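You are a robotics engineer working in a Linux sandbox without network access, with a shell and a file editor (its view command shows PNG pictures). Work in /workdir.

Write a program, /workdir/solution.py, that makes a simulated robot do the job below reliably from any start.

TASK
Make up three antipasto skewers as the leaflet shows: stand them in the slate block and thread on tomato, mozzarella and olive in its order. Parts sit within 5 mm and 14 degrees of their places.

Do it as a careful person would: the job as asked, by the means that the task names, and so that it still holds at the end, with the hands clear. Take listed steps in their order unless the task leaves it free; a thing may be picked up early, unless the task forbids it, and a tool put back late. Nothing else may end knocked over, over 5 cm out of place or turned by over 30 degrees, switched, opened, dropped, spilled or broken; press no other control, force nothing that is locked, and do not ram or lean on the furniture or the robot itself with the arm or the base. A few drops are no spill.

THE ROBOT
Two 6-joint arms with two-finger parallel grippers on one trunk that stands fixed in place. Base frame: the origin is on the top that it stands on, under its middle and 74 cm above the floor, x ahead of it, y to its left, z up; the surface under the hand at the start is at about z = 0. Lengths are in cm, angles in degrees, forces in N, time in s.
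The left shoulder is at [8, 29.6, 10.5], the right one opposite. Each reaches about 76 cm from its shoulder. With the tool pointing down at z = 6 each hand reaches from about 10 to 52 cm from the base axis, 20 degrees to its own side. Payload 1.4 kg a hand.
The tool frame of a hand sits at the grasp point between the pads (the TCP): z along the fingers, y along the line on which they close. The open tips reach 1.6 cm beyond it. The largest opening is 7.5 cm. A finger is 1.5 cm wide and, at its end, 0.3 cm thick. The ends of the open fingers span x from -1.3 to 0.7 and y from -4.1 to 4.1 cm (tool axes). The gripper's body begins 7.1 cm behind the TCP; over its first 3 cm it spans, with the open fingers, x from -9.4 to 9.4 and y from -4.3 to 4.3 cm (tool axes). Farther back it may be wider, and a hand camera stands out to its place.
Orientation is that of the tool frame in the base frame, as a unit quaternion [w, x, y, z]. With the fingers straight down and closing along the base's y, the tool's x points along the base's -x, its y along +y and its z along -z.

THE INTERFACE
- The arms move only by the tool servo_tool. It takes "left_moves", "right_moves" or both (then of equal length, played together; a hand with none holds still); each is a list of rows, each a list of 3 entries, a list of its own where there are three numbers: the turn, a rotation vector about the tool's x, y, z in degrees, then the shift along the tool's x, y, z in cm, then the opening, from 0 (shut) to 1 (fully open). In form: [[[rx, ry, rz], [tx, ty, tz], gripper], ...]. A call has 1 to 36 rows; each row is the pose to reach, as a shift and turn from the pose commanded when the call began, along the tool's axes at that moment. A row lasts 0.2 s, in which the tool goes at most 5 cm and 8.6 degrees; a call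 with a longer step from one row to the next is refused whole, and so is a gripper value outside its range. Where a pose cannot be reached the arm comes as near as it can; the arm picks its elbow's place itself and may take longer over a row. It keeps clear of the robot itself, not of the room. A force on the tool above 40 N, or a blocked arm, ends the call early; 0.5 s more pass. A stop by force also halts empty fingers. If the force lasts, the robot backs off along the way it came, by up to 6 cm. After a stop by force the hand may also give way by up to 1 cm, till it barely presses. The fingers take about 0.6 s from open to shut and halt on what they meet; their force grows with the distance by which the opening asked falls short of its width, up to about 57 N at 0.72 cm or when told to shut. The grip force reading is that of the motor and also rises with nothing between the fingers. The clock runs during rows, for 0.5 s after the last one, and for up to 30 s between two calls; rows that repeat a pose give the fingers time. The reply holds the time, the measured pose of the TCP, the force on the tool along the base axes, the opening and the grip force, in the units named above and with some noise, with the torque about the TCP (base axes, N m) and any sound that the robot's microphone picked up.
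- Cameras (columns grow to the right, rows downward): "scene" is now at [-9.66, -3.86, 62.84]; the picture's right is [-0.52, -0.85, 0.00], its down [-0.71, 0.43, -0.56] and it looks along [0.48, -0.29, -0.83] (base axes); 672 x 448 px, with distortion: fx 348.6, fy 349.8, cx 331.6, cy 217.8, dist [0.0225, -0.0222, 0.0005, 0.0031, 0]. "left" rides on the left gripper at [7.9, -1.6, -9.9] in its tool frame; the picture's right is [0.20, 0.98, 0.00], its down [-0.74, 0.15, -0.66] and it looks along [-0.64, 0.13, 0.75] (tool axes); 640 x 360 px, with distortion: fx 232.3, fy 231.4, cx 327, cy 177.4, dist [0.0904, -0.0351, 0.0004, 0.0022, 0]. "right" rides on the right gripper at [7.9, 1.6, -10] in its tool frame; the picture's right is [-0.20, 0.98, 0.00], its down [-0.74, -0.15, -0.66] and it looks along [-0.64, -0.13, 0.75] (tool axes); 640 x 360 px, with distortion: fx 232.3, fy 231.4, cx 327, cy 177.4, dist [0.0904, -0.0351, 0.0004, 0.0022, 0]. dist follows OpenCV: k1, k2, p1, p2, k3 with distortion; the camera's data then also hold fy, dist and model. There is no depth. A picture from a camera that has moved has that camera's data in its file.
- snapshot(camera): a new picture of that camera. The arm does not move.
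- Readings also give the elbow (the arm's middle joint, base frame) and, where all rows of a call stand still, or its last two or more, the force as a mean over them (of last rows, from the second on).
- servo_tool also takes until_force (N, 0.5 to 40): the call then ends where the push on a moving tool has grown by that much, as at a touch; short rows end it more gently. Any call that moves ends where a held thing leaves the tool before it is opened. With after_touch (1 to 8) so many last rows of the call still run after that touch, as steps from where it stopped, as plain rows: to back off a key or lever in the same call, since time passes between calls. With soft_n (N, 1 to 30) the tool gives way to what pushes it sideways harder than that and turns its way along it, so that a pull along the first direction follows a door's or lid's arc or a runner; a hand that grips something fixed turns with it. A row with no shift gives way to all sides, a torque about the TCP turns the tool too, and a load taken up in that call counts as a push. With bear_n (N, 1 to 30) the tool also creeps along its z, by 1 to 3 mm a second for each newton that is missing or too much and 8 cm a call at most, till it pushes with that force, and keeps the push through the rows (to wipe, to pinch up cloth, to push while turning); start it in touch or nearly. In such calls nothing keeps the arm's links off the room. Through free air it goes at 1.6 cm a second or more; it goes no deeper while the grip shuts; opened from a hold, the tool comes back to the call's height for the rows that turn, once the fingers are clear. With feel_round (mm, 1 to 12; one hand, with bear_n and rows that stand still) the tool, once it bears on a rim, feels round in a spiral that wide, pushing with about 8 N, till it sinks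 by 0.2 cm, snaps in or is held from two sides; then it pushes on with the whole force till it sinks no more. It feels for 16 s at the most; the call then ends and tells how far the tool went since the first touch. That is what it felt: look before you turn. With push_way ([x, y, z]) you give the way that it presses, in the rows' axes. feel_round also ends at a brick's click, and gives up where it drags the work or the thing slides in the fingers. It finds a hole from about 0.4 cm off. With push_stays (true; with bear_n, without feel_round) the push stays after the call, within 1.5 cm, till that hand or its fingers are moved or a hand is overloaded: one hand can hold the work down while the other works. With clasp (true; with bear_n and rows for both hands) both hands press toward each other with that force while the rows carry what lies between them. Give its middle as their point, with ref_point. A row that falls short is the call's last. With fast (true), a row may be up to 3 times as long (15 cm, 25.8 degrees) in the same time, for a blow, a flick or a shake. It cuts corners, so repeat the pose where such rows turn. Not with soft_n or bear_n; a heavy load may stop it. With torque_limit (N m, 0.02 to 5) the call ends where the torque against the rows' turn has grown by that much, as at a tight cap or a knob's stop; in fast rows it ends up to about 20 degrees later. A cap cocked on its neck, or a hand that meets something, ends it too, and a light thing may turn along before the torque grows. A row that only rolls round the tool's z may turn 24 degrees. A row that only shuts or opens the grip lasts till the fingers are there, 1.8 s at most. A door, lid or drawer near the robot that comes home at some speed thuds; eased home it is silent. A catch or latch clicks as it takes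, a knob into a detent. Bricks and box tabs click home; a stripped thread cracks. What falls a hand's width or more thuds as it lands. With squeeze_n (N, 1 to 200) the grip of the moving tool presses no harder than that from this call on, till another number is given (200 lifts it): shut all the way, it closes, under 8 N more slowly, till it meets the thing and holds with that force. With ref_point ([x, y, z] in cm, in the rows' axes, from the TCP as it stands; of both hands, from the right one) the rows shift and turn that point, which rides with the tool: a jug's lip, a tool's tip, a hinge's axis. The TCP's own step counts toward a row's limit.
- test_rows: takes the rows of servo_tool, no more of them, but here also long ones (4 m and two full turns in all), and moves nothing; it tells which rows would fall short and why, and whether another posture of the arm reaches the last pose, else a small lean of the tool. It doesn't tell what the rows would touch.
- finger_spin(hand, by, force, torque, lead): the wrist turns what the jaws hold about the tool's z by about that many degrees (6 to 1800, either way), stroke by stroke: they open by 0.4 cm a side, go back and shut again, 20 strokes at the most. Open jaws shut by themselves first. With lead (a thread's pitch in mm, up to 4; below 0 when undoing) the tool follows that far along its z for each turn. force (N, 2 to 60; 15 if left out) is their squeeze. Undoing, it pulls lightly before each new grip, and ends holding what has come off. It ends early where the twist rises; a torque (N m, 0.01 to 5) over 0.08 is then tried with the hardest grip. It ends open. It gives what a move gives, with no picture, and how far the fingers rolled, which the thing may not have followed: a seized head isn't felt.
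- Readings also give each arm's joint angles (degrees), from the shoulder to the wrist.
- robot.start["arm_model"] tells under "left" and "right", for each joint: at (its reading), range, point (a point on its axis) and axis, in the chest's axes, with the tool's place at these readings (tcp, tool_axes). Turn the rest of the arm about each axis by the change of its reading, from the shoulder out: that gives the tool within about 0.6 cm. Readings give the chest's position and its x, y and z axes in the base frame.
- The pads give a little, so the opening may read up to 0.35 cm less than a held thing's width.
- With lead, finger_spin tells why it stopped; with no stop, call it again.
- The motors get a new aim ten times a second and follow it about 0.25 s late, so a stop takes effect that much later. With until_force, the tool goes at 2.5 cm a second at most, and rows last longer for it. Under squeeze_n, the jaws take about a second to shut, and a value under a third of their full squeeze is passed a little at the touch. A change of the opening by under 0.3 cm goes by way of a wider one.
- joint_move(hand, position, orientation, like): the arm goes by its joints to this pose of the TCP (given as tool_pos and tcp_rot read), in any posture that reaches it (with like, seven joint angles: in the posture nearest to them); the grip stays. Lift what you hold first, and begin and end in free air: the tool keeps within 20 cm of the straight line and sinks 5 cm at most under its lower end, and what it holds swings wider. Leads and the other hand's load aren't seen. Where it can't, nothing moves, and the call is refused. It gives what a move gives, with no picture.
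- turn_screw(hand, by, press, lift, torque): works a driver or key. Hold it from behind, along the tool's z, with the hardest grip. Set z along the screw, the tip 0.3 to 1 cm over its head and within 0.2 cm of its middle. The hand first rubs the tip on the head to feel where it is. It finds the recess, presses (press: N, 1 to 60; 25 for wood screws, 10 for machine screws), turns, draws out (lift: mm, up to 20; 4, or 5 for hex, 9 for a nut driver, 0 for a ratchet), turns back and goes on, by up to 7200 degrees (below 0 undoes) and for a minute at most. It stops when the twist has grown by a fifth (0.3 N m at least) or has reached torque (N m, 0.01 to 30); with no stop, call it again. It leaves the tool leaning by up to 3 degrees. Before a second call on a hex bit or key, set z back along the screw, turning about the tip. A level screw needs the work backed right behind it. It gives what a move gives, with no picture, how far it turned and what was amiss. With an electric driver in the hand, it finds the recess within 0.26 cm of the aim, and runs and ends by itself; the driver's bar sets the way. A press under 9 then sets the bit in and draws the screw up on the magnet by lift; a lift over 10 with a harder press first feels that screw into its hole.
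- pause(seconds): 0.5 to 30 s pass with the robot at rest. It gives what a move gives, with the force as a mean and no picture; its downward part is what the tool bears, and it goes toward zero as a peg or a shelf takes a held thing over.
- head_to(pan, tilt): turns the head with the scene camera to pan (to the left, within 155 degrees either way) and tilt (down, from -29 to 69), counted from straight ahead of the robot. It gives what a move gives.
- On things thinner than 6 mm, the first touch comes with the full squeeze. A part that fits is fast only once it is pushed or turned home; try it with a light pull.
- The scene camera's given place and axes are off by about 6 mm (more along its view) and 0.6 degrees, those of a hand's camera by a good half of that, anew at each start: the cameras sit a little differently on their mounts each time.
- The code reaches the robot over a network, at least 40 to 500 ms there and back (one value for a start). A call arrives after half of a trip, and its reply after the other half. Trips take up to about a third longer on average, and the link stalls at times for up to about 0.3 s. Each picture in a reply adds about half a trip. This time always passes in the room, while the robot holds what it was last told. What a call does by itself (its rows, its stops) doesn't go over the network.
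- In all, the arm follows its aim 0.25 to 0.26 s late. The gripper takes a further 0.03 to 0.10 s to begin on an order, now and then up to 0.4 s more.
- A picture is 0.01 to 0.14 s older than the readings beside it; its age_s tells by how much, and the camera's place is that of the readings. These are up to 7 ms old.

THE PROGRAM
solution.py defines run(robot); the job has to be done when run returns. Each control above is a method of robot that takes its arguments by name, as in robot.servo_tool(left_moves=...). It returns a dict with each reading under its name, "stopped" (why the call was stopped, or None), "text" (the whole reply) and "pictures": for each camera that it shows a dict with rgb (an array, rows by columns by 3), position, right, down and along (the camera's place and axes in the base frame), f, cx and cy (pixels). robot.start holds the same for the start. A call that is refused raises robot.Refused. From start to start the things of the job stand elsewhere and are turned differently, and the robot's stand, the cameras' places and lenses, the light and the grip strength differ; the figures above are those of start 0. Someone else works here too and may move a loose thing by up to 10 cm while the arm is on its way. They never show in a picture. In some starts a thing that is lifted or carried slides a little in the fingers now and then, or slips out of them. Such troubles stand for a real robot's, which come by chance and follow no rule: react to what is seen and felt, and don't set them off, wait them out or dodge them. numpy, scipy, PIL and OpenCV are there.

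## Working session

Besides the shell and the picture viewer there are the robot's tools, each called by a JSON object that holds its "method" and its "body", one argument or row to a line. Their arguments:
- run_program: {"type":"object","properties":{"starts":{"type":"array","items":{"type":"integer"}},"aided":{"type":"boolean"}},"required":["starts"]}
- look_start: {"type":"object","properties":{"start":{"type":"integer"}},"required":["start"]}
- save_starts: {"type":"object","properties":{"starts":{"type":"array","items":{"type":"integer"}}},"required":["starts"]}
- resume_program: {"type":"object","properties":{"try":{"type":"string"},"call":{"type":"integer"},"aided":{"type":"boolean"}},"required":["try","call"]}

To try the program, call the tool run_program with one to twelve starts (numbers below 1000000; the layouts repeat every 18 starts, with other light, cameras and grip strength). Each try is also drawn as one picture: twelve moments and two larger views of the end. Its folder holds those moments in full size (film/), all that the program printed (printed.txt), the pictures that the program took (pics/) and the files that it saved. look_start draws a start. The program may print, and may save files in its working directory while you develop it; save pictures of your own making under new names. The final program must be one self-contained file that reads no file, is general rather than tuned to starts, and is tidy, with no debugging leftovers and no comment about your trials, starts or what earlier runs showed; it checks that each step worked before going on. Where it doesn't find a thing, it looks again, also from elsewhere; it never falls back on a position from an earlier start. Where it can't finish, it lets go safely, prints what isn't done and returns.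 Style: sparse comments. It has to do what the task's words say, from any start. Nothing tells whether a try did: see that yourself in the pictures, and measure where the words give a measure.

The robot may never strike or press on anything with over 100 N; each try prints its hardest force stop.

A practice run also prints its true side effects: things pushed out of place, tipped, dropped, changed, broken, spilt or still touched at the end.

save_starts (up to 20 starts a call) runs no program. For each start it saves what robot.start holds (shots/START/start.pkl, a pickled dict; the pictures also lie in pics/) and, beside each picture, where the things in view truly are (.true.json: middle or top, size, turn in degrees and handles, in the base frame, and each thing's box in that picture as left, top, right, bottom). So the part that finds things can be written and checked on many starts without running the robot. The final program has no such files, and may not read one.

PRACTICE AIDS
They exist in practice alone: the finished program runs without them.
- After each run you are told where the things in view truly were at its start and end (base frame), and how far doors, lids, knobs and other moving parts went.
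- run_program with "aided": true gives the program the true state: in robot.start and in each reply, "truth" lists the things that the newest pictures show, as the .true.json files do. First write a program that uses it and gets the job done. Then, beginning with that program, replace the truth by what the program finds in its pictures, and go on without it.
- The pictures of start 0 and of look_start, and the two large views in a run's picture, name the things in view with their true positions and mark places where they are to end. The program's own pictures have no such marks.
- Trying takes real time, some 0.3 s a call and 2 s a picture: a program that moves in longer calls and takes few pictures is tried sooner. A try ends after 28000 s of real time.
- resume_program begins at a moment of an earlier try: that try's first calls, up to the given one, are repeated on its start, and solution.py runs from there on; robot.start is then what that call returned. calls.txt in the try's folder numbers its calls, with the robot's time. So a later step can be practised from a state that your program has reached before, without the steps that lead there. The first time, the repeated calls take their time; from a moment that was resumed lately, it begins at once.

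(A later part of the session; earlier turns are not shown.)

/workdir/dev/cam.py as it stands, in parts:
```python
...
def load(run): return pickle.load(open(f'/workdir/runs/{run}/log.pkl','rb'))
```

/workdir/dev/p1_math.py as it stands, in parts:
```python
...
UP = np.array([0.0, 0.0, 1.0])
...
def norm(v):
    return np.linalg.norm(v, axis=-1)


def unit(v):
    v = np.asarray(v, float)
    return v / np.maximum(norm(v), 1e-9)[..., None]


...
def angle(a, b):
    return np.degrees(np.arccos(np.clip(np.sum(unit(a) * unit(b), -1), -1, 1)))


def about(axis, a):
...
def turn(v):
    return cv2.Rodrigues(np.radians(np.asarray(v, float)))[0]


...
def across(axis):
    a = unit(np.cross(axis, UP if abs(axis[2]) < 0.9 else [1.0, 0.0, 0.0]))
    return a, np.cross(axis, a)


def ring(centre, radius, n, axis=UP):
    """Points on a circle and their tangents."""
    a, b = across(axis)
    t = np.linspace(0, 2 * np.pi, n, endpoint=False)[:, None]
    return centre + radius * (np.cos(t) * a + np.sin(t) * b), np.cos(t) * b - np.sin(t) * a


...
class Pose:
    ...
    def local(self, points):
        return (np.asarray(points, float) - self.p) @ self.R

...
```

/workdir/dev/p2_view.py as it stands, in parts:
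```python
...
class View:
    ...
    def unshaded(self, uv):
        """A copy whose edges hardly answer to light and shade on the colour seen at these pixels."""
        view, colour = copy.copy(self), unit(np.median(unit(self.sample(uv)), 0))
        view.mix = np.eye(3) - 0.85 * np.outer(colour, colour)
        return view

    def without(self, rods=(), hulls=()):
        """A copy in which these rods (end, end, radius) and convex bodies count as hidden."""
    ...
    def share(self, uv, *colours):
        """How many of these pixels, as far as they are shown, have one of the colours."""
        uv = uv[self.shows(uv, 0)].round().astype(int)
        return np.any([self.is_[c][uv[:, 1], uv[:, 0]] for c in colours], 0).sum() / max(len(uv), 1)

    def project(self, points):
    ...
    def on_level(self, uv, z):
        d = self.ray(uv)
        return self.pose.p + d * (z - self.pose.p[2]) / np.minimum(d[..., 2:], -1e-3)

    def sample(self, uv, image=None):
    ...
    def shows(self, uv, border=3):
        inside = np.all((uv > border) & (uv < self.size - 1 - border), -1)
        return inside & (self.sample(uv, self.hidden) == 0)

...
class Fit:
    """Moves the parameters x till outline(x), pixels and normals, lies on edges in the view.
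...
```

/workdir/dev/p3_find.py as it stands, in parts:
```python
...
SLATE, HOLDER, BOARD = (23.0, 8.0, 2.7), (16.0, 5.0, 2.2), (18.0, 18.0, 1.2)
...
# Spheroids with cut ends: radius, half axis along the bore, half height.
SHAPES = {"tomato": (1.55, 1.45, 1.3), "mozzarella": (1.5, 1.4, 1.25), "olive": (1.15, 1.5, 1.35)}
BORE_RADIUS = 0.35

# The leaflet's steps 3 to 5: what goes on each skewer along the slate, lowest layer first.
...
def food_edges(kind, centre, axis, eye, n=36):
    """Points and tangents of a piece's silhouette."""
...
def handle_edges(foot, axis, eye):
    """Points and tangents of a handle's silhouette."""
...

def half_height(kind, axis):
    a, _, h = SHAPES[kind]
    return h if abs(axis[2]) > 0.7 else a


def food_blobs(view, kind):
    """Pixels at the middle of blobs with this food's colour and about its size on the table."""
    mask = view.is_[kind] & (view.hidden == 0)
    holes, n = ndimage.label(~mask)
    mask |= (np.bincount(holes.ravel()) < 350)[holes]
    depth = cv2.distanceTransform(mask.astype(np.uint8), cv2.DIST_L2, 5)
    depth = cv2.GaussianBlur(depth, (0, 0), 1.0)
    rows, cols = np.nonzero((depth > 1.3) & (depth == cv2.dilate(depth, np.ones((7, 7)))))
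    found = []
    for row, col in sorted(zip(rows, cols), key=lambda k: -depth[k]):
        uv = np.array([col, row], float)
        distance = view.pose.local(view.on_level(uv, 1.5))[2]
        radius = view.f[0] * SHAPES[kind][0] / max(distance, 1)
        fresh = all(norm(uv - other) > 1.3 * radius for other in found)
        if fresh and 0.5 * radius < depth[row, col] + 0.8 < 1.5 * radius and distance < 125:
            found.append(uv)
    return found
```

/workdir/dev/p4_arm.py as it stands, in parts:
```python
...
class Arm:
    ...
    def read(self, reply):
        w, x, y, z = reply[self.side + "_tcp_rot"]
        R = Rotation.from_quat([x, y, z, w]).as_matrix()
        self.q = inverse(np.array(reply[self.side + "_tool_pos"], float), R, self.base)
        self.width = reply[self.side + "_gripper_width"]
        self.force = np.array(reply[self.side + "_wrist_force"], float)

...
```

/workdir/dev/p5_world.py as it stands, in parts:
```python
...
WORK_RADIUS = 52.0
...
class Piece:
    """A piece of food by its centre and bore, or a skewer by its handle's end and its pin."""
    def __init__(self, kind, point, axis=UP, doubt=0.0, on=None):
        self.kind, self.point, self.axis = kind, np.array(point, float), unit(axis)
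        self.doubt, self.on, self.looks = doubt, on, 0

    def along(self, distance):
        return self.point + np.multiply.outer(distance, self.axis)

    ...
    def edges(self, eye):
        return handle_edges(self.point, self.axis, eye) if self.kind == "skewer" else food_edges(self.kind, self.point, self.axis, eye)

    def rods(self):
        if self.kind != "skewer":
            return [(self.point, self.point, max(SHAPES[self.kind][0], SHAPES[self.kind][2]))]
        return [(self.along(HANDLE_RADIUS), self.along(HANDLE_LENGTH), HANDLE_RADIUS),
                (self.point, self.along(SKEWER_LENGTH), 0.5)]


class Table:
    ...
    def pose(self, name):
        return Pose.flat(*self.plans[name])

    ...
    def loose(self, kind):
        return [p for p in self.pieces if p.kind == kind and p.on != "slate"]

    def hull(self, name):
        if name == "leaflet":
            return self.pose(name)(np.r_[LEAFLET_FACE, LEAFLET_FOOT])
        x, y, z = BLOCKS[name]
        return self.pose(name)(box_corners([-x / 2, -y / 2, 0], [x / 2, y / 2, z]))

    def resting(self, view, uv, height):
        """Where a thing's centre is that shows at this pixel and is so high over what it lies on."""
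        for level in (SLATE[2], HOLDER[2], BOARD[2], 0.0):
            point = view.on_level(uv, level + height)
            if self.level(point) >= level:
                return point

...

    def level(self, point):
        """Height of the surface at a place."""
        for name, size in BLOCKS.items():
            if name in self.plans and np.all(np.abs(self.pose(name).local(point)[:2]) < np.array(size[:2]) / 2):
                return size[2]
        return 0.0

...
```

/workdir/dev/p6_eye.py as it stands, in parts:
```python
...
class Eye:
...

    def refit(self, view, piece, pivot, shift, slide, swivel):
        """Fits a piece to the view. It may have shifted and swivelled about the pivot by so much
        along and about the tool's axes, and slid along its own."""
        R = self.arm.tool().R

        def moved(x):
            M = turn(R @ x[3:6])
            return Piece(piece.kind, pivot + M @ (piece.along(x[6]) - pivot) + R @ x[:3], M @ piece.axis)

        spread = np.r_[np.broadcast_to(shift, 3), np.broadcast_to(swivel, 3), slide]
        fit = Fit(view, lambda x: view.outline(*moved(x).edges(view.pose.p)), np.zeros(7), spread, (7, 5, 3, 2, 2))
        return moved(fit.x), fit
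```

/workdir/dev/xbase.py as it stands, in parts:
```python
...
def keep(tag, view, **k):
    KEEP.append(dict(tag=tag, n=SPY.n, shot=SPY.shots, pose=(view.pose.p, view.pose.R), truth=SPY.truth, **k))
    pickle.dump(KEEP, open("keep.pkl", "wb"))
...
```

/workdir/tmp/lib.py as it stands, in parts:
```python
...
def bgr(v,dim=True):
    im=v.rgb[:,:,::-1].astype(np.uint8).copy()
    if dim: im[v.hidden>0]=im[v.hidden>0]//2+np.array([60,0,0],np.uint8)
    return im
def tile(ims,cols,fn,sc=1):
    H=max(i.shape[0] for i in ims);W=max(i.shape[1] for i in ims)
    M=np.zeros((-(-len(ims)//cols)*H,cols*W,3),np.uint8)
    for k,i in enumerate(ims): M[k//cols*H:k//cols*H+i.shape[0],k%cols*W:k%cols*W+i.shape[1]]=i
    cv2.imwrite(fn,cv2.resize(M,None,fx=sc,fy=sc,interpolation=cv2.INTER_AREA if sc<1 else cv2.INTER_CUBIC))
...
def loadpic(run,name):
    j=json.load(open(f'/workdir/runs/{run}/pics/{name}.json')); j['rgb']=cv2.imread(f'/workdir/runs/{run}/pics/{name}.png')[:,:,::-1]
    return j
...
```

```bash
cd /workdir; cat tmp/lib.py tmp/t7.py; echo ------; cat tmp/t9.py; echo -----; cat dev/x2.py; ls runs; cat runs/013_*/out.txt | head -120
```

```text
import sys,os,json,pickle,glob,time; sys.path.insert(0,'/workdir/dev')
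for f in sorted(glob.glob('/workdir/dev/p[0-9]_*.py')): exec(compile(open(f).read(),f,'exec'))
np.set_printoptions(precision=2, suppress=True, linewidth=170)
class Fake:
    def __init__(s,n): s.start=pickle.load(open(f'/workdir/shots/{n}/start.pkl','rb'))
def things(s):
    T={}
    for c in ('scene','left','right'):
        for t in json.load(open(f'/workdir/shots/{s}/pics/000_{c}.true.json'))['things']: T[(t['name'],tuple(t['centre']))]=t
    return list(T.values())
def bgr(v,dim=True):
    im=v.rgb[:,:,::-1].astype(np.uint8).copy()
    if dim: im[v.hidden>0]=im[v.hidden>0]//2+np.array([60,0,0],np.uint8)
    return im
def tile(ims,cols,fn,sc=1):
    H=max(i.shape[0] for i in ims);W=max(i.shape[1] for i in ims)
    M=np.zeros((-(-len(ims)//cols)*H,cols*W,3),np.uint8)
    for k,i in enumerate(ims): M[k//cols*H:k//cols*H+i.shape[0],k%cols*W:k%cols*W+i.shape[1]]=i
    cv2.imwrite(fn,cv2.resize(M,None,fx=sc,fy=sc,interpolation=cv2.INTER_AREA if sc<1 else cv2.INTER_CUBIC))
def note(*a): pass
def loadpic(run,name):
    j=json.load(open(f'/workdir/runs/{run}/pics/{name}.json')); j['rgb']=cv2.imread(f'/workdir/runs/{run}/pics/{name}.png')[:,:,::-1]
    return j
def picnames(run,side): return sorted(os.path.basename(f)[:-4] for f in glob.glob(f'/workdir/runs/{run}/pics/*_{side}.png'))
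class Replay:
    def __init__(s,run):
        s.run=run; n=int(run.split('start')[1]); s.num=n
        s.start=pickle.load(open(f'/workdir/shots/{n}/start.pkl','rb'))
    def snapshot(s,camera): return {'pictures':{camera:loadpic(s.run,s.name)}}
def truetable(s):
    T={t['name']:t for t in things(s)}; table=Table()
    for n,k in(('slate','slate block'),('board','beech board'),('leaflet','leaflet')):
        if k in T: table.plans[n]=np.array([*T[k]['centre'][:2],T[k]['yaw']])
    sk=[t for t in things(s) if 'skewer' in t['name']]
    sg=1 if not sk else np.sign(table.pose('slate').local(sk[0]['centre'])[0])
    table.plans['holder']=np.r_[table.pose('slate')([23*sg,0,0])[:2],table.plans['slate'][2]]
    return table
def draw(im,uv,col=(0,255,0),sc=1,off=(0,0)):
    for u in uv:
        if np.all(np.abs(u)<5000): cv2.circle(im,tuple(((u-off+.5)*sc*16-8).round().astype(int)),10,col,-1,cv2.LINE_AA,4)
from lib import *
run=sys.argv[1]; tags=sys.argv[2].split(','); kinds=sys.argv[3].split(','); K=pickle.load(open(f'runs/{run}/keep.pkl','rb'))
W,H,sc,cols=[int(a) for a in sys.argv[4].split(',')] if len(sys.argv)>4 else (110,110,3,4)
sl=slice(*[int(a) if a else None for a in sys.argv[5].split(':')]) if len(sys.argv)>5 else slice(None)
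names=[n for n in sorted(picnames(run,'right')+picnames(run,'left')+picnames(run,'scene')) if n[:3]!='000']
ims=[]
for k in [k for k in K if k['tag'] in tags and (k['kind'] in kinds or kinds==['all'])][sl]:
    name=names[k['shot']-1]
    v=View(loadpic(run,name)); v.pose=Pose(*k['pose']); p=Piece(k['kind'],k['point'],k['axis'])
    c=v.project(p.point).round().astype(int); o=np.clip(c-[W//2,H//2],0,[640-W,360-H])
    im=cv2.resize(bgr(v)[o[1]:o[1]+H,o[0]:o[0]+W],None,fx=sc,fy=sc,interpolation=cv2.INTER_CUBIC)
    draw(im,v.project(p.edges(v.pose.p)[0]),sc=sc,off=o)
    cv2.putText(im,name[:3]+k['tag'],(4,14),0,.5,(0,255,255),1); ims.append(im)
tile(ims,cols,'tmp/a.png')
------
from lib import *
import lib
D=pickle.load(open('tmp/foods.pkl','rb')); ims=[]
for kind in SHAPES:
  for un in (0,1):
    X=[];n=0
    for k,c,run,name,p,R in sorted([d for d in D if d[0]==kind],key=lambda d:norm(d[1]-d[4]))[:14]:
        v=View(loadpic(run,name)); v.pose=Pose(p,R); s0=SHAPES[k]
        mid=v.project(c); rim=v.project(food_edges(k,c,UP,p)[0])
        if un: v=v.unshaded(mid+.6*(rim-mid))
        a,b=across(unit(c-p))
        def out(x):
            SHAPES[k]=(s0[0]+x[2],s0[1]+x[3],s0[2]); o=v.outline(*food_edges(k,c+x[0]*a+x[1]*b,UP,p)); SHAPES[k]=s0; return o
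        f=Fit(v,out,np.zeros(4),[.3,.3,.1,.2],(5,4,3,2,2)); X.append([*f.x,f.share,angle(c-p,-UP),norm(c-p)])
        if un and n<5:
            n+=1; o=np.clip(mid.round().astype(int)-30,0,[580,300]); im=cv2.resize(bgr(v)[o[1]:o[1]+60,o[0]:o[0]+60],None,fx=4.5,fy=4.5,interpolation=cv2.INTER_CUBIC); draw(im,out(f.x)[0],sc=4.5,off=o); ims.append(im)
    X=np.array(X); print(kind,un,len(X),'median',np.median(X,0),'sd',X.std(0))
tile(ims,5,'tmp/a.png')
-----
def regard(eye, arm, held, first=False):
    v = eye.look(held); tool = arm.tool(); h = held.seen_from(tool.inv())
    new, fit = eye.refit(v, h, tool.p, 0.15 if first else 0.1, 0.15 if first else 0.05, 1.5 if first else .5)
    ray = unit(h.point - v.pose.p); d = (new.point - h.point) @ ray
    looks = getattr(held, "looks", 0)
    new.point = new.point - ray * d * looks / (looks + 1)
    out = new.seen_from(tool); out.looks = looks + 1
    return v, out, new, fit, d
def run(robot):
    robot, table, arm, mover, eye = setup(robot)
    calibrate(mover, eye, table)
    sk = [p for p in table.pieces if p.kind == "skewer"]
    rng = np.random.default_rng(int(robot.start["head pan, tilt"][1] * 100))
    for i in range(3):
        s = sk[i]; hole_x = SLATE_HOLES[i]
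        s.point = table.pose("holder")([HOLDER_HOLES[i], 0, .6])
        arm.opening = 3.0
        Y, P, R, p, room = options(mover, s.along(8.8), np.arange(-70, 71, 10.), np.arange(15, 41, 5.), 3.0, [s], back=(0, 3, 7), up=(5.5,))
        k = np.argmax(np.minimum(room, 1.3) - np.abs(Y) / 150 - P / 50)
        note("pick", i, Y[k], P[k], room[k]); R = R[k]; pitch = P[k]
        mover.travel(arm.solve(s.along(8.8) - 7 * R[:, 2], R), [s])
        v = eye.look()
        s.point = table.pose("holder")([HOLDER_HOLES[i], 0, .6])
        arm.straight(5.5 * R[:, 2])
        arm.settle(Pose(s.along(8.8), R))
        arm.grip(0)
        v = eye.look()
        s.point = table.pose("holder")([HOLDER_HOLES[i], 0, .6])
        held = s.seen_from(arm.tool()); table.pieces.remove(s)
        arm.load = np.array([[*held.along(d), r] for d, r in ((.7, .7), (2, .7), (3.2, .7), (6, .3), (12, .3), (13.2, .3))])
        arm.straight(5.5 * UP, 0.8)
        v, held, h, fit, d = regard(eye, arm, held, True)
        note("lifted", round(d, 2), round(fit.share, 2), held.point, held.axis)
        hole = table.pose("slate")([hole_x, 0, 2.7])
        Y, P, R, p, room = options(mover, hole + UP, np.arange(-70, 71, 10.), [pitch], 0.3, offset=held.point, up=(-2.7, 3))
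        k = np.argmax(np.minimum(room, 2) - np.abs(Y) / 100)
        R = R[k]; R = swing(R @ held.axis, UP) @ R
        mover.travel(arm.solve(hole + 2 * UP - R @ held.point, R))
        F = about(2, heading(R[:, 2]))
        for n in range(7):
            off = np.r_[rng.normal(0, .05, 2), 0] * (n > 1)
            for j in range(2):
                hole = table.pose("slate")([hole_x, 0, 2.7])
                arm.settle(Pose(hole + off + .55 * UP - R @ held.point, R), held.point, 0.04)
                v, held, h, fit, d = regard(eye, arm, held); keep("over", v, foot=h.point, axis=h.axis)
                hole = table.pose("slate")([hole_x, 0, 2.7]); miss = h.point - hole
                if norm((miss - off)[:2]) < .06: break
            r = arm.straight(-2.6 * UP, 0.3, until_force=7)
            kin = arm.tool()(held.point) - hole
            v = eye.look(held); h = held.seen_from(arm.tool().inv()); keep("down", v, foot=h.point, axis=h.axis)
            hole = table.pose("slate")([hole_x, 0, 2.7]); ray = unit(h.point - v.pose.p)
            inside = h.point[2] < 2.2
            fix = 0
            if not inside:
                fix = (2.7 - h.point[2]) / ray[2]; looks = held.looks
                h.point = h.point + ray * fix; held = h.seen_from(arm.tool()); held.looks = looks + 20
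            note("TRY", i, n, j, "IN  " if inside else "rim ", "over", miss @ F, "kin", kin @ F, "then", (h.point - hole) @ F, "fix", round(fix, 2), "d", round(d, 2), round(fit.share, 2), bool(r), arm.force)
            if inside and n >= 4: break
            if n < 6:
                arm.sync(); arm.straight((4 if inside else 1.5) * UP, .8)
        arm.grip(3.0); arm.load = np.zeros((0, 4))
        s.point = table.pose("slate")([hole_x, 0, 1.0]); table.pieces.append(s)
        arm.straight(-8 * arm.tool().R[:, 2])
        v = eye.look(); keep("left", v)
        note("left", true_near("skewer", h.along(6.7)), s.along(6.7))
002_start1
003_start0
004_start0
005_start0
007_start0
007_start18
007_start6
008_start0
008_start6
009_start0
010_start0
011_start0
011_start6
012_start11
012_start17
012_start4
012_start5
012_start7
012_start9
013_start0
find leaflet [ 59.5  -15.5  -49.25] 0.83 [ 58.27 -15.93 -48.43] 0.78 93
find slate [ 34. -27. 136.] 0.82 [ 34.85 -27.1  134.44] 0.87 177
find leaflet [ 59.5  -15.5  -49.25] 0.84 [ 58.27 -15.93 -48.43] 0.78 93
find holder [ 50.5 -43.5 136. ] 0.76 [ 50.57 -43.36 134.36] 0.74 78
find board [20. -9. 44.] 0.9 [20.83 -9.61 44.89] 0.94 101
    skewer [ 54.41 -47.3    0.6 ]
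    skewer [ 50.57 -43.36   0.6 ]
    skewer [ 46.72 -39.43   0.6 ]
    tomato [ 24.47 -35.59   1.27]
    mozzarella [  3.85 -14.1    0.99]
    mozzarella [32.12 -3.13  1.03]
    mozzarella [ 39.13 -21.01   1.18]
    olive [  8.07 -15.61   1.3 ]
    olive [ 18.28 -23.05   1.29]
    olive [ 29.76 -12.12   2.56]
    tomato [24.23  5.19  1.22]
    tomato [ 9.01 -1.24  1.28]
look {'slate': (176, 176), 'holder': (60, 60)} 2.4 True
look {'slate': (133, 133), 'holder': (25, 25)} 2.9 True
look {'slate': (185, 185), 'holder': (87, 87)} 1.2 True
look {'slate': (114, 112), 'holder': (61, 58)} 2.3 True
    skewer [ 56.39 -47.44   0.6 ] 0.0
    skewer [ 52.52 -43.53   0.6 ] 0.0
    skewer [ 48.66 -39.62   0.6 ] 0.0
    tomato [ 25.21 -34.86   1.35] 0.46
    mozzarella [  3.85 -14.1    0.99] 0.96
    mozzarella [32.88 -2.22  0.96] 0.61
    mozzarella [ 40.91 -20.65   1.19] 0.44
    olive [  8.07 -15.61   1.3 ] 0.98
    olive [ 18.28 -23.05   1.29] 1.06
    olive [ 31.32 -12.21   1.4 ] 0.53
    tomato [24.23  5.19  1.22] 1.07
    tomato [ 9.01 -1.24  1.28] 0.97
{'slate': array([ 36.36, -27.16, 134.67]), 'leaflet': array([ 61.32, -15.56, -49.46]), 'holder': array([ 52.52, -43.53, 134.62]), 'board': array([20.83, -9.61, 44.89])}
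grasp skewer [ 56.39 -47.44   0.6 ] room 1.09 lean 35.0 yaw 30.0 1.72
grasp skewer [ 52.52 -43.53   0.6 ] room 1.32 lean 20.0 yaw 0.0 2.2
grasp skewer [ 48.66 -39.62   0.6 ] room 1.39 lean 20.0 yaw 0.0 2.2
look {'slate': (0, 0), 'holder': (14, 14)} 1.0 True
look {'slate': (0, 0), 'holder': (15, 15)} 2.1 True
look {'slate': (0, 0), 'holder': (11, 11)} 0.5 False
regard skewer 1.0 42 moved [ 0.09  0.06 -0.09] depth -0.12 at [2.84 0.04 8.84] 0.2
look {'slate': (39, 39), 'holder': (83, 83)} 1.0 True
regard skewer 0.95 40 moved [ 0.02 -0.03  0.02] depth 0.03 at [2.86 0.01 8.86] 0.2
align [ 0.09 -0.11  0.09] (array([ 41.7, -32.6,  10. ]), 1) [ 41.8  -32.7    3.34]
look {'slate': (39, 39), 'holder': (83, 83)} 0.7 True
regard skewer 1.0 42 moved [ 0.01 -0.    0.  ] depth 0.0 at [2.87 0.01 8.86] 0.2
align [0.04 0.01 0.13] (array([ 41.7, -32.5,  10. ]), 1) [ 41.74 -32.58   3.38]
look {'slate': (33, 33), 'holder': (81, 79)} 0.7 True
down [0.01 0.05 0.08]
grasp skewer [ 56.51 -47.48   0.6 ] room 1.92 lean 30.0 yaw 0.0 2.03
grasp skewer [ 48.75 -39.69   0.6 ] room 2.91 lean 20.0 yaw 0.0 2.2
look {'slate': (0, 0), 'holder': (40, 40)} 1.1 True
look {'slate': (0, 0), 'holder': (37, 37)} 0.8 True
look {'slate': (0, 0), 'holder': (28, 28)} 1.1 True
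regard skewer 0.95 40 moved [ 0.02  0.09 -0.04] depth -0.05 at [2.9  0.03 8.97] 0.18
look {'slate': (87, 85), 'holder': (99, 93)} 0.9 True
regard skewer 0.98 41 moved [-0.01 -0.02 -0.01] depth -0.02 at [2.89 0.01 8.95] 0.18
align [ 0.04 -0.03  0.01] (array([ 36.3, -27.2,  10. ]), 1) [ 36.46 -27.3    3.26]
look {'slate': (84, 82), 'holder': (97, 92)} 0.7 True
down [ 0.08  0.01 -0.04]
grasp skewer [ 56.52 -47.47   0.6 ] room 5.34 lean 30.0 yaw 0.0 2.03
look {'slate': (0, 0), 'holder': (18, 18)} 0.7 True
look {'slate': (0, 0), 'holder': (19, 19)} 0.7 True
look {'slate': (0, 0), 'holder': (12, 12)} 1.0 False
regard skewer 0.95 40 moved [ 0.05  0.11 -0.18] depth -0.2 at [4.32 0.02 8.23] 0.2
look {'slate': (109, 106), 'holder': (101, 97)} 2.2 True
regard skewer 1.0 42 moved [-0.06 -0.01  0.02] depth 0.05 at [4.26 0.02 8.24] 0.2
align [-0.02  0.02 -0.03] (array([ 31.2, -21.9,   9.8]), 0) [ 31.21 -21.88   3.22]
look {'slate': (111, 110), 'holder': (103, 93)} 1.6 True
down [-0.02 -0.02  0.14]
grasp tomato [ 25.21 -34.86   1.35] room 1.33 lean 20.0 yaw 10.0 2.16
grasp tomato [24.23  5.19  1.22] room 1.96 lean 20.0 yaw 0.0 2.2
grasp tomato [ 9.01 -1.24  1.28] room 1.2 lean 30.0 yaw 90.0 1.67
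look {'slate': (0, 0), 'holder': (0, 0)} 0.0 False
hover 0.81 [-0.02 -0.02  0.02] [25.65  5.8   1.55] (array([25.4,  5.4,  1.3]), 0)
look {'slate': (0, 0), 'holder': (0, 0)} 0.0 False
hover 0.78 [ 0.14 -0.14  0.09] [25.79  5.66  1.64] (array([25.4,  5.4,  1.3]), 0)
look {'slate': (0, 0), 'holder': (0, 0)} 0.0 False
regard tomato 0.89 16 moved [ 0.42 -0.01 -0.39] depth -0.55 at [0.48 0.07 0.57] 2.97
look {'slate': (24, 24), 'holder': (57, 57)} 0.9 True
regard tomato 1.0 18 moved [-0.01 -0.    0.05] depth 0.09 at [0.47 0.07 0.62] 2.97
align [ 0.11 -0.07 -0.12] (array([ 42. , -32.7,  16.1]), 0) [ 41.92 -32.59  16.28]
look {'slate': (24, 24), 'holder': (57, 57)} 0.7 True
regard tomato 1.0 18 moved [-0.02  0.    0.01] depth 0.05 at [0.46 0.07 0.63] 2.97
align [ 0.07 -0.01 -0.  ] (array([ 41.9, -32.6,  16.3]), 0) [ 41.89 -32.54  16.4 ]
look {'slate': (27, 27), 'holder': (57, 57)} 0.7 True
regard tomato 1.0 18 moved [-0.02 -0.01 -0.  ] depth 0.04 at [0.44 0.06 0.63] 2.97
look {'slate': (29, 29), 'holder': (66, 64)} 0.6 True
regard tomato 0.95 18 moved [-0.   -0.01  0.03] depth 0.12 at [0.44 0.05 0.66] 2.97
threaded None [ 2.1 -0.9  1.8] (array([ 42.1, -32.6,   8.6]), 0) (array([ 42. , -32.6,   7.7]), 2)
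look {'slate': (26, 25), 'holder': (78, 77)} 0.6 True
released [ 41.81 -32.53   5.8 ] (array([ 41.8, -32.5,   5.9]), 0) (array([ 41.7, -32.5,   7.7]), 0)
grasp olive [  8.07 -15.61   1.3 ] room 1.3 lean 20.0 yaw 30.0 2.08
grasp olive [ 18.28 -23.05   1.29] room 1.38 lean 20.0 yaw 50.0 2.0
grasp olive [ 31.32 -12.21   1.4 ] room -1.9 lean -45.0 yaw 100.0 -9.0
look {'slate': (114, 51), 'holder': (6, 1)} 1.8 False
hover 0.78 [ 0.    0.   -0.01] [ 10.24 -15.43   1.33] (array([  9.6, -16. ,   1.4]), 0)
look {'slate': (84, 84), 'holder': (0, 0)} 4.9 True
hover 0.53 [ 0.88  0.77 -0.91] [ 11.11 -14.67   0.42] (array([  9.6, -16. ,   1.4]), 0)
look {'slate': (81, 80), 'holder': (0, 0)} 3.0 True
regard olive 0.55 12 moved [ 0.23 -0.01  0.42] depth 0.22 at [ 0.44 -0.24  1.49] 0.0
look {'slate': (30, 30), 'holder': (101, 99)} 1.4 True
regard olive 0.21 5 moved [0.27 0.21 0.19] depth -0.02 at [ 0.71 -0.03  1.67] 0.0
Traceback (most recent call last):
  File "solution.py", line 1329, in run
    Job(SPY).run()
    ~~~~~~~~~~~~^^
  File "solution.py", line 1293, in run
    self.thread(hole)
    ~~~~~~~~~~~^^^^^^
  File "solution.py", line 1260, in thread
    self.align(lambda: skewer.along(SKEWER_LENGTH) + (half + 0.7) * UP, R, 0.08)
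    ~~~~~~~~~~^^^^^^^^^^^^^^^^^^^^^^^^^^^^^^^^^^^^^^^^^^^^^^^^^^^^^^^^^^^^^^^^^^
  File "solution.py", line 1223, in align
    view, seen = self.regard()
                 ~~~~~~~~~~~^^
  File "solution.py", line 1188, in regard
    raise Setback("the " + held.kind + " is not in the hand")
<run_path>.Setback: the olive is not in the hand
```

View /workdir/start0/pics/000_scene.png

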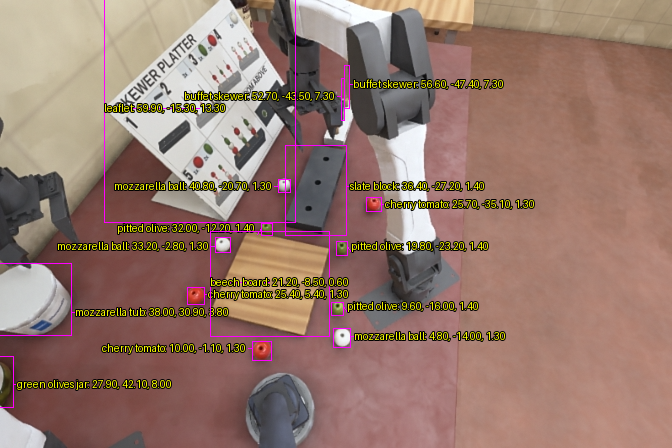

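```bash
cd /workdir; cat > tmp/u1.py <<'E'
from lib import *
D=pickle.load(open('tmp/foods.pkl','rb')); ims=[]
print(len(D))
for kind in SHAPES:
    for k,c,run,name,p,R in sorted([d for d in D if d[0]==kind],key=lambda d:norm(d[1]-d[4]))[:16:2]:
        v=View(loadpic(run,name)); v.pose=Pose(p,R)
        mid=v.project(c); o=np.clip(mid.round().astype(int)-30,0,[580,300]); im=cv2.resize(bgr(v)[o[1]:o[1]+60,o[0]:o[0]+60],None,fx=3,fy=3,interpolation=cv2.INTER_CUBIC)
        cv2.putText(im,'%d %d'%(norm(c-p),angle(c-p,-UP)),(4,14),0,.5,(0,255,255),1); ims.append(im)
tile(ims,8,'tmp/a.png')
E
cd /workdir && PYTHONPATH=$PYTHONPATH:tmp python3 tmp/u1.py; python3 - <<'E'
import json
print(json.dumps(json.load(open('/workdir/shots/2/pics/000_scene.true.json')))[:2500])
E
```

```text
27
{"time_s": 0.0, "things": [{"name": "cherry tomato", "centre": [42.3, -13.9, 1.3], "size": [3.1, 3.1, 2.6], "yaw": 142.0, "tilt": 0, "foot_top_z": [0.0, 2.6], "box": [327, 166, 342, 179]}, {"name": "mozzarella ball", "centre": [13.2, 3.5, 1.3], "size": [3.0, 3.0, 2.5], "yaw": 167.0, "tilt": 0, "foot_top_z": [0.0, 2.5], "box": [269, 305, 286, 323]}, {"name": "pitted olive", "centre": [19.1, -11.9, 2.6], "size": [2.3, 2.3, 2.7], "yaw": 40.0, "tilt": 0, "foot_top_z": [1.2, 3.9], "box": [347, 255, 359, 270]}, {"name": "buffet skewer", "centre": [52.7, -43.5, 7.3], "size": [1.4, 1.4, 13.4], "yaw": -45.0, "tilt": 0, "foot_top_z": [0.6, 14.0], "box": [448, 76, 455, 94]}, {"name": "pitted olive", "centre": [35.9, -10.7, 1.1], "size": [2.3, 2.3, 2.7], "yaw": 156.0, "tilt": 94, "foot_top_z": [-0.5, 2.7], "box": [321, 193, 334, 204]}, {"name": "mozzarella ball", "centre": [10.2, -16.7, 1.3], "size": [3.0, 3.0, 2.5], "yaw": -103.0, "tilt": 0, "foot_top_z": [0.0, 2.5], "box": [384, 296, 400, 314]}, {"name":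 "cherry tomato", "centre": [32.2, -1.6, 1.3], "size": [3.1, 3.1, 2.6], "yaw": -136.0, "tilt": 0, "foot_top_z": [0.0, 2.6], "box": [281, 212, 296, 227]}, {"name": "buffet skewer", "centre": [56.6, -47.4, 7.3], "size": [1.4, 1.4, 13.4], "yaw": -45.0, "tilt": 0, "foot_top_z": [0.6, 14.0], "box": [450, 63, 464, 102]}, {"name": "cherry tomato", "centre": [29.1, 3.3, 1.3], "size": [3.1, 3.1, 2.6], "yaw": -138.0, "tilt": 0, "foot_top_z": [0.0, 2.6], "box": [259, 230, 274, 245]}, {"name": "mozzarella ball", "centre": [18.4, -23.1, 1.3], "size": [3.0, 3.0, 2.5], "yaw": -180.0, "tilt": 0, "foot_top_z": [0.0, 2.5], "box": [402, 249, 418, 265]}, {"name": "pitted olive", "centre": [4.7, -12.4, 1.4], "size": [2.3, 2.3, 2.7], "yaw": -178.0, "tilt": 0, "foot_top_z": [0.0, 2.7], "box": [371, 334, 385, 349]}, {"name": "mozzarella tub", "centre": [38.0, 30.9, 3.8], "size": [12.0, 12.0, 7.6], "yaw": -54.0, "tilt": 0, "foot_top_z": [0.0, 7.6], "box": [78, 186, 152, 251]}, {"name": "slate block", "centre": [36.4, -27.2, 1.4], "size": [23.0, 8.0, 2.7], "yaw": -45.0, "tilt": 0, "foot_top_z": [0.0, 2.7], "box": [357, 139, 438, 230]}, {"name": "green olives jar", "centre": [27.9, 42.1, 8.0], "size": [10.2, 10.2, 16.0], "yaw": -38.0, "tilt": 0, "foot_top_z": [0.0, 16.0], "box": [-16, 221, 91, 313]}, {"name": "beech board", "centre": [21.2, -8.5, 0.6], "size": [18.0, 18.0, 1.2], "yaw": -45.0, "tilt": 0, "foot_top_z": [0.0, 1.2], "box": [268, 208, 395, 325]}, {"name": "leaflet", "centre": [65.1
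```

View /workdir/tmp/a.png

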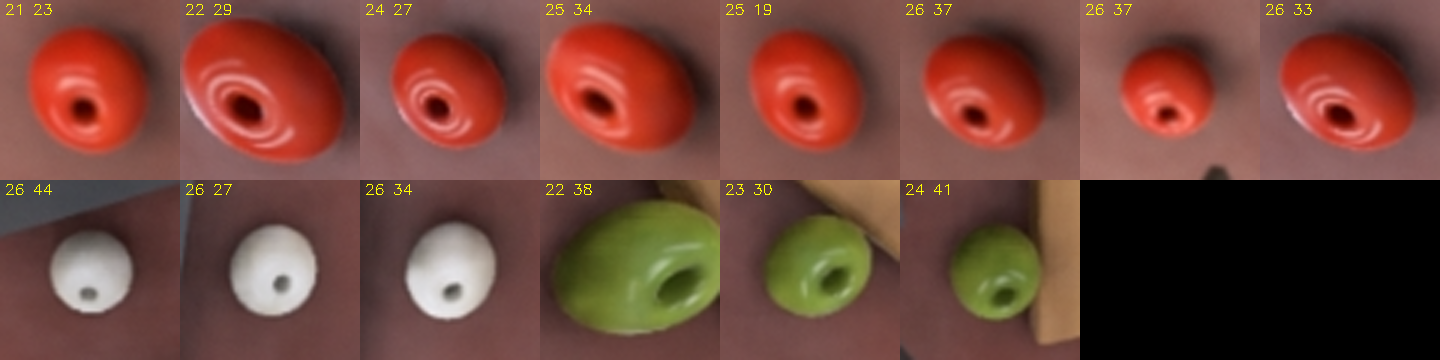

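```bash
cd /workdir; cp -r dev dev_bak1; python3 - <<'E'
import re
def sub(f,a,b,n=1):
    s=open(f).read(); assert s.count(a)>=1,(f,a); open(f,'w').write(s.replace(a,b,n))
f='dev/p3_find.py'
sub(f,'SHAPES = {"tomato": (1.55, 1.45, 1.3), "mozzarella": (1.5, 1.4, 1.25), "olive": (1.15, 1.5, 1.35)}\nBORE_RADIUS = 0.35\n',
'SHAPES = {"tomato": (1.52, 1.42, 1.3), "mozzarella": (1.47, 1.4, 1.25), "olive": (1.1, 1.75, 1.35)}\n')
sub(f,'''def half_height(kind, axis):
    a, _, h = SHAPES[kind]
    return h if abs(axis[2]) > 0.7 else a
''','''def half_height(kind, axis):
    """How far a piece with its bore along this axis reaches below its centre."""
    a, c, h = SHAPES[kind]
    up = np.abs(axis[..., 2])
    flat = np.sqrt(np.maximum(1 - up ** 2, 0))
    z = np.minimum(c * c * up / np.hypot(a * flat, c * up), h)
    return a * np.sqrt(1 - (z / c) ** 2) * flat + z * up


def find_bore(view, kind, centre):
    """The direction in which a piece's bore shows as a dark spot, and that spot's contrast."""
    light = np.log(view.smooth.max(2) + 5)
    best = unit(view.pose.p - centre)
    t = np.linspace(0, 2 * np.pi, 12, endpoint=False)[:, None, None]
    for span, n in ((2.4, 49), (0.12, 9)):
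        a, b = across(best)
        x, y = (g.reshape(-1, 1) for g in np.meshgrid(*[np.linspace(-span, span, n)] * 2))
        axes = unit(best + x * a + y * b)[np.hypot(x, y)[:, 0] <= span]
        u = unit(np.cross(axes, a))
        circle = np.cos(t) * u + np.sin(t) * np.cross(axes, u)
        middle = centre + (SHAPES[kind][2] - 0.08) * axes
        inner, outer = (view.project(middle + r * circle) for r in (0.16, 0.55))
        dark = np.percentile(view.sample(outer, light), 25, axis=0) - view.sample(inner, light).mean(0)
        dark *= view.shows(view.project(middle))
        best = axes[dark.argmax()]
    return best, float(dark.max())
''')
f='dev/p5_world.py'
sub(f,'''        self.doubt, self.on, self.looks = doubt, on, 0
''','''        self.doubt, self.on, self.looks, self.view = doubt, on, 0, None
''')
sub(f,'''        return handle_edges(self.point, self.axis, eye) if self.kind == "skewer" else food_edges(self.kind, self.point, self.axis, eye)
''','''        if self.kind == "skewer":
            return handle_edges(self.point, self.axis, eye)
        return food_edges(self.kind, self.point, self.axis, eye)

    def pixels(self, view, scale):
        """The outline in a view, scaled about its middle."""
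        rim = view.project(self.edges(view.pose.p)[0])
        return rim.mean(0) + scale * (rim - rim.mean(0))

    def fitted(self, view, shift, swivel=0.01, slide=0.01, pivot=None, reaches=(7, 5, 3, 2, 2)):
        """The piece as a view shows it, and the fit. It may have shifted by so much, swivelled
        about the pivot and slid along its axis; edges may seem a little off all round."""
        pivot = self.point if pivot is None else pivot
        if self.kind in ("tomato", "olive"):
            view = view.unshaded(self.pixels(view, 0.6))

        def moved(x):
            M = turn(x[3:6])
            return Piece(self.kind, pivot + M @ (self.along(x[6]) - pivot) + x[:3], M @ self.axis)

        def outline(x):
            uv, normal = view.outline(*moved(x).edges(view.pose.p))
            return uv + x[7] * normal, normal

        spread = np.r_[np.broadcast_to(shift, 3), [swivel] * 3, slide, 0.01 if self.kind == "skewer" else 0.35]
        fit = Fit(view, outline, np.zeros(8), spread, reaches)
        return moved(fit.x), fit
''')
s=open(f).read()
a=s.index('    def resting(self'); b=s.index('    def level(self, point)')
s=s[:a]+'''    def food_at(self, view, kind, uv):
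        """The piece that best explains a blob: standing or lying, on the table or on a block."""
        found = []
        for axis in (UP, *about(2, np.arange(0, 180, 45.0))[:, :, 0]):
            for level in (0.0, BOARD[2], HOLDER[2], SLATE[2]):
                point = view.on_level(uv, level + half_height(kind, axis))
                if any(self.level(p) == level for p in ring(point, 1.5, 8)[0]):
                    piece, fit = Piece(kind, point, axis).fitted(view, [1, 1, 0.2], reaches=(5, 3, 2, 2))
                    doubt = fit.surprise ** 2 + 2 * (self.level(piece.point) != level) + 2 * (axis[2] == 0)
                    found.append((fit.count - doubt, piece, fit))
            _, piece, fit = max(found, key=lambda f: f[0])
            if kind != "olive" or fit.share > 0.9:
                break
        inside, outside = piece.pixels(view, 0.6), piece.pixels(view, 1.5)
        if (fit.count >= 14 and fit.share > 0.5 and view.share(inside, kind) > 0.5
                and view.share(outside, kind) < 0.35 and view.share(outside, "table", "wood", "slate") > 0.5):
            return piece.point

    def take_stock(self, view, reach):
        """Brings the list of loose food within this reach of the camera up to date with a view."""
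        source = view
        view = view.without([rod for p in self.pieces if p.on for rod in p.rods()],
                            [self.hull(name) for name in ("leaflet", "holder") if name in self.plans])
        for kind in SHAPES:
            known = self.loose(kind)
            found = [self.food_at(view, kind, uv) for uv in food_blobs(view, kind, reach)]
            found = [p for p in found if p is not None and norm(p - self.pose("slate").p) < WORK_RADIUS]
            errors = [0.015 * max(norm(p - view.pose.p), 20) for p in found]
            pairs = sorted(itertools.product(range(len(known)), range(len(found))),
                           key=lambda k: norm((known[k[0]].point - found[k[1]])[:2]))
            old, new = set(range(len(known))), set(range(len(found)))
            for i, j in pairs:
                piece, point, error = known[i], found[j], errors[j]
                if i in old and j in new and norm((piece.point - point)[:2]) < 1.5 + 1.5 * max(error, piece.doubt):
                    old.remove(i), new.remove(j)
                    if error < 1.5 * piece.doubt or norm(piece.point - point) > 0.5 + 2 * error:
                        piece.point, piece.doubt, piece.view = point, error, source
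            self.pieces += [Piece(kind, found[j], UP, errors[j]) for j in new]
            for piece in (known[i] for i in old):
                spot = piece.pixels(view, 0.7)
                if (norm(piece.point - view.pose.p) < reach and view.shows(spot).all()
                        and view.share(spot, "table", "wood", "slate") > 0.75):
                    self.pieces.remove(piece)

'''+s[b:]
open(f,'w').write(s)
sub('dev/p3_find.py','def food_blobs(view, kind):','def food_blobs(view, kind, reach):')
sub('dev/p3_find.py','''        distance = view.pose.local(view.on_level(uv, 1.5))[2]
        radius = view.f[0] * SHAPES[kind][0] / max(distance, 1)''','''        point = view.pose.local(view.on_level(uv, 1.5))
        radius = view.f[0] * SHAPES[kind][0] / max(point[2], 1)''')
sub('dev/p3_find.py','and distance < 125:','and norm(point) < reach:')
f='dev/p6_eye.py'
s=open(f).read(); s=s[:s.index('\n    def refit(')]; open(f,'w').write(s)
E
grep -n "leaflet" dev/p7_job.py | head -3; tail -5 dev/p6_eye.py; cat runs/013_*/printed.txt | tail -20; ls runs/013_*; python3 - <<'E'
import pickle
K=pickle.load(open('/workdir/runs/013_start0/keep.pkl','rb')); print(K[3]['truth'] if not isinstance(K[3]['truth'],dict) else K[3]['truth'].keys())
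E
```

```text
35:        views = [v.without(hulls=[table.hull("leaflet")] if "leaflet" in table.plans else []) for v in views]
36:        if name == "leaflet":
37:            plan, score = find_leaflet(views)
            arm.cal, self.cov, self.locked = fit.x[:self.n], (fit.cov + fit.cov.T) / 2, True
            for name in self.MARKERS:
                self.table.place(name, fit.x[self.span(name)])
        bare.pose = self.camera(self.state())
        return bare
calls.txt
film
film.png
keep.pkl
out.txt
pics
printed.txt
solution.py
[{'name': 'buffet skewer', 'centre': [48.7, -39.7, 12.3], 'size': [1.4, 1.4, 13.4], 'yaw': -46.0, 'tilt': 0, 'foot_top_z': [5.6, 19.0]}, {'name': 'cherry tomato', 'centre': [10.0, -1.1, 1.3], 'size': [3.1, 3.1, 2.6], 'yaw': -43.0, 'tilt': 0, 'foot_top_z': [0.0, 2.6]}, {'name': 'mozzarella ball', 'centre': [40.8, -20.7, 1.3], 'size': [3.0, 3.0, 2.5], 'yaw': 137.0, 'tilt': 0, 'foot_top_z': [0.0, 2.5]}, {'name': 'pitted olive', 'centre': [32.0, -12.2, 1.4], 'size': [2.3, 2.3, 2.7], 'yaw': 120.0, 'tilt': 0, 'foot_top_z': [0.0, 2.7]}, {'name': 'buffet skewer', 'centre': [41.8, -32.5, 7.7], 'size': [1.4, 1.4, 13.4], 'yaw': -34.0, 'tilt': 0, 'foot_top_z': [1.0, 14.4]}, {'name': 'pitted olive', 'centre': [19.8, -23.2, 1.4], 'size': [2.3, 2.3, 2.7], 'yaw': 9.0, 'tilt': 0, 'foot_top_z': [0.0, 2.7]}, {'name': 'mozzarella ball', 'centre': [4.8, -14.0, 1.3], 'size': [3.0, 3.0, 2.5], 'yaw': -89.0, 'tilt': 0, 'foot_top_z': [0.0, 2.5]}, {'name': 'cherry tomato', 'centre': [25.7, -35.1, 1.3], 'size': [3.1, 3.1, 2.6], 'yaw': 53.0, 'tilt': 0, 'foot_top_z': [0.0, 2.6]}, {'name': 'buffet skewer', 'centre': [56.6, -47.4, 7.3], 'size': [1.4, 1.4, 13.4], 'yaw': -45.0, 'tilt': 0, 'foot_top_z': [0.6, 14.0]}, {'name': 'cherry tomato', 'centre': [25.4, 5.4, 1.3], 'size':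 [3.1, 3.1, 2.6], 'yaw': 105.0, 'tilt': 0, 'foot_top_z': [0.0, 2.6]}, {'name': 'mozzarella ball', 'centre': [33.2, -2.8, 1.3], 'size': [3.0, 3.0, 2.5], 'yaw': -59.0, 'tilt': 0, 'foot_top_z': [0.0, 2.5]}, {'name': 'pitted olive', 'centre': [9.6, -16.0, 1.4], 'size': [2.3, 2.3, 2.7], 'yaw': -54.0, 'tilt': 0, 'foot_top_z': [0.0, 2.7]}, {'name': 'slate block', 'centre': [36.4, -27.2, 1.4], 'size': [23.0, 8.0, 2.7], 'yaw': -45.0, 'tilt': 0, 'foot_top_z': [0.0, 2.7]}, {'name': 'leaflet', 'centre': [59.9, -15.3, 13.3], 'size': [42.0, 19.3, 26.5], 'yaw': -49.0, 'tilt': 0, 'foot_top_z': [0.0, 26.5]}, {'name': 'green olives jar', 'centre': [27.9, 42.1, 8.0], 'size': [10.2, 10.2, 16.0], 'yaw': -38.0, 'tilt': 0, 'foot_top_z': [0.0, 16.0]}, {'name': 'mozzarella tub', 'centre': [38.0, 30.9, 3.8], 'size': [12.0, 12.0, 7.6], 'yaw': -54.0, 'tilt': 0, 'foot_top_z': [0.0, 7.6]}]
```

```bash
cd /workdir; wc -l dev/p*.py; grep -n "def food_at\|def take_stock\|def fitted\|def find_bore\|def food_blobs\|def refit" dev/p*.py; cat runs/013_*/calls.txt | sed -n 1,30p
```

```text
  119 dev/p1_math.py
  184 dev/p2_view.py
  194 dev/p3_find.py
  225 dev/p4_arm.py
  236 dev/p5_world.py
   82 dev/p6_eye.py
  297 dev/p7_job.py
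 1337 total
dev/p3_find.py:159:def find_bore(view, kind, centre):
dev/p3_find.py:178:def food_blobs(view, kind, reach):
dev/p5_world.py:56:    def fitted(self, view, shift, swivel=0.01, slide=0.01, pivot=None, reaches=(7, 5, 3, 2, 2)):
dev/p5_world.py:106:    def food_at(self, view, kind, uv):
dev/p5_world.py:124:    def take_stock(self, view, reach):
1 2.5 s servo_tool
2 5.0 s servo_tool
3 6.5 s head_to
4 6.7 s snapshot
5 8.7 s head_to
6 8.8 s snapshot
7 11.3 s head_to
8 11.4 s snapshot
9 15.5 s servo_tool
10 16.9 s head_to
11 17.0 s snapshot
12 20.9 s servo_tool
13 22.0 s head_to
14 22.2 s snapshot
15 27.8 s servo_tool
16 27.9 s snapshot
17 31.7 s servo_tool
18 31.9 s snapshot
19 36.7 s servo_tool
20 36.9 s snapshot
21 40.1 s servo_tool
22 40.3 s snapshot
23 46.2 s servo_tool
24 46.4 s snapshot
25 48.1 s servo_tool
26 48.3 s snapshot
27 50.3 s servo_tool
28 52.2 s servo_tool
29 54.0 s servo_tool
30 55.3 s servo_tool
```

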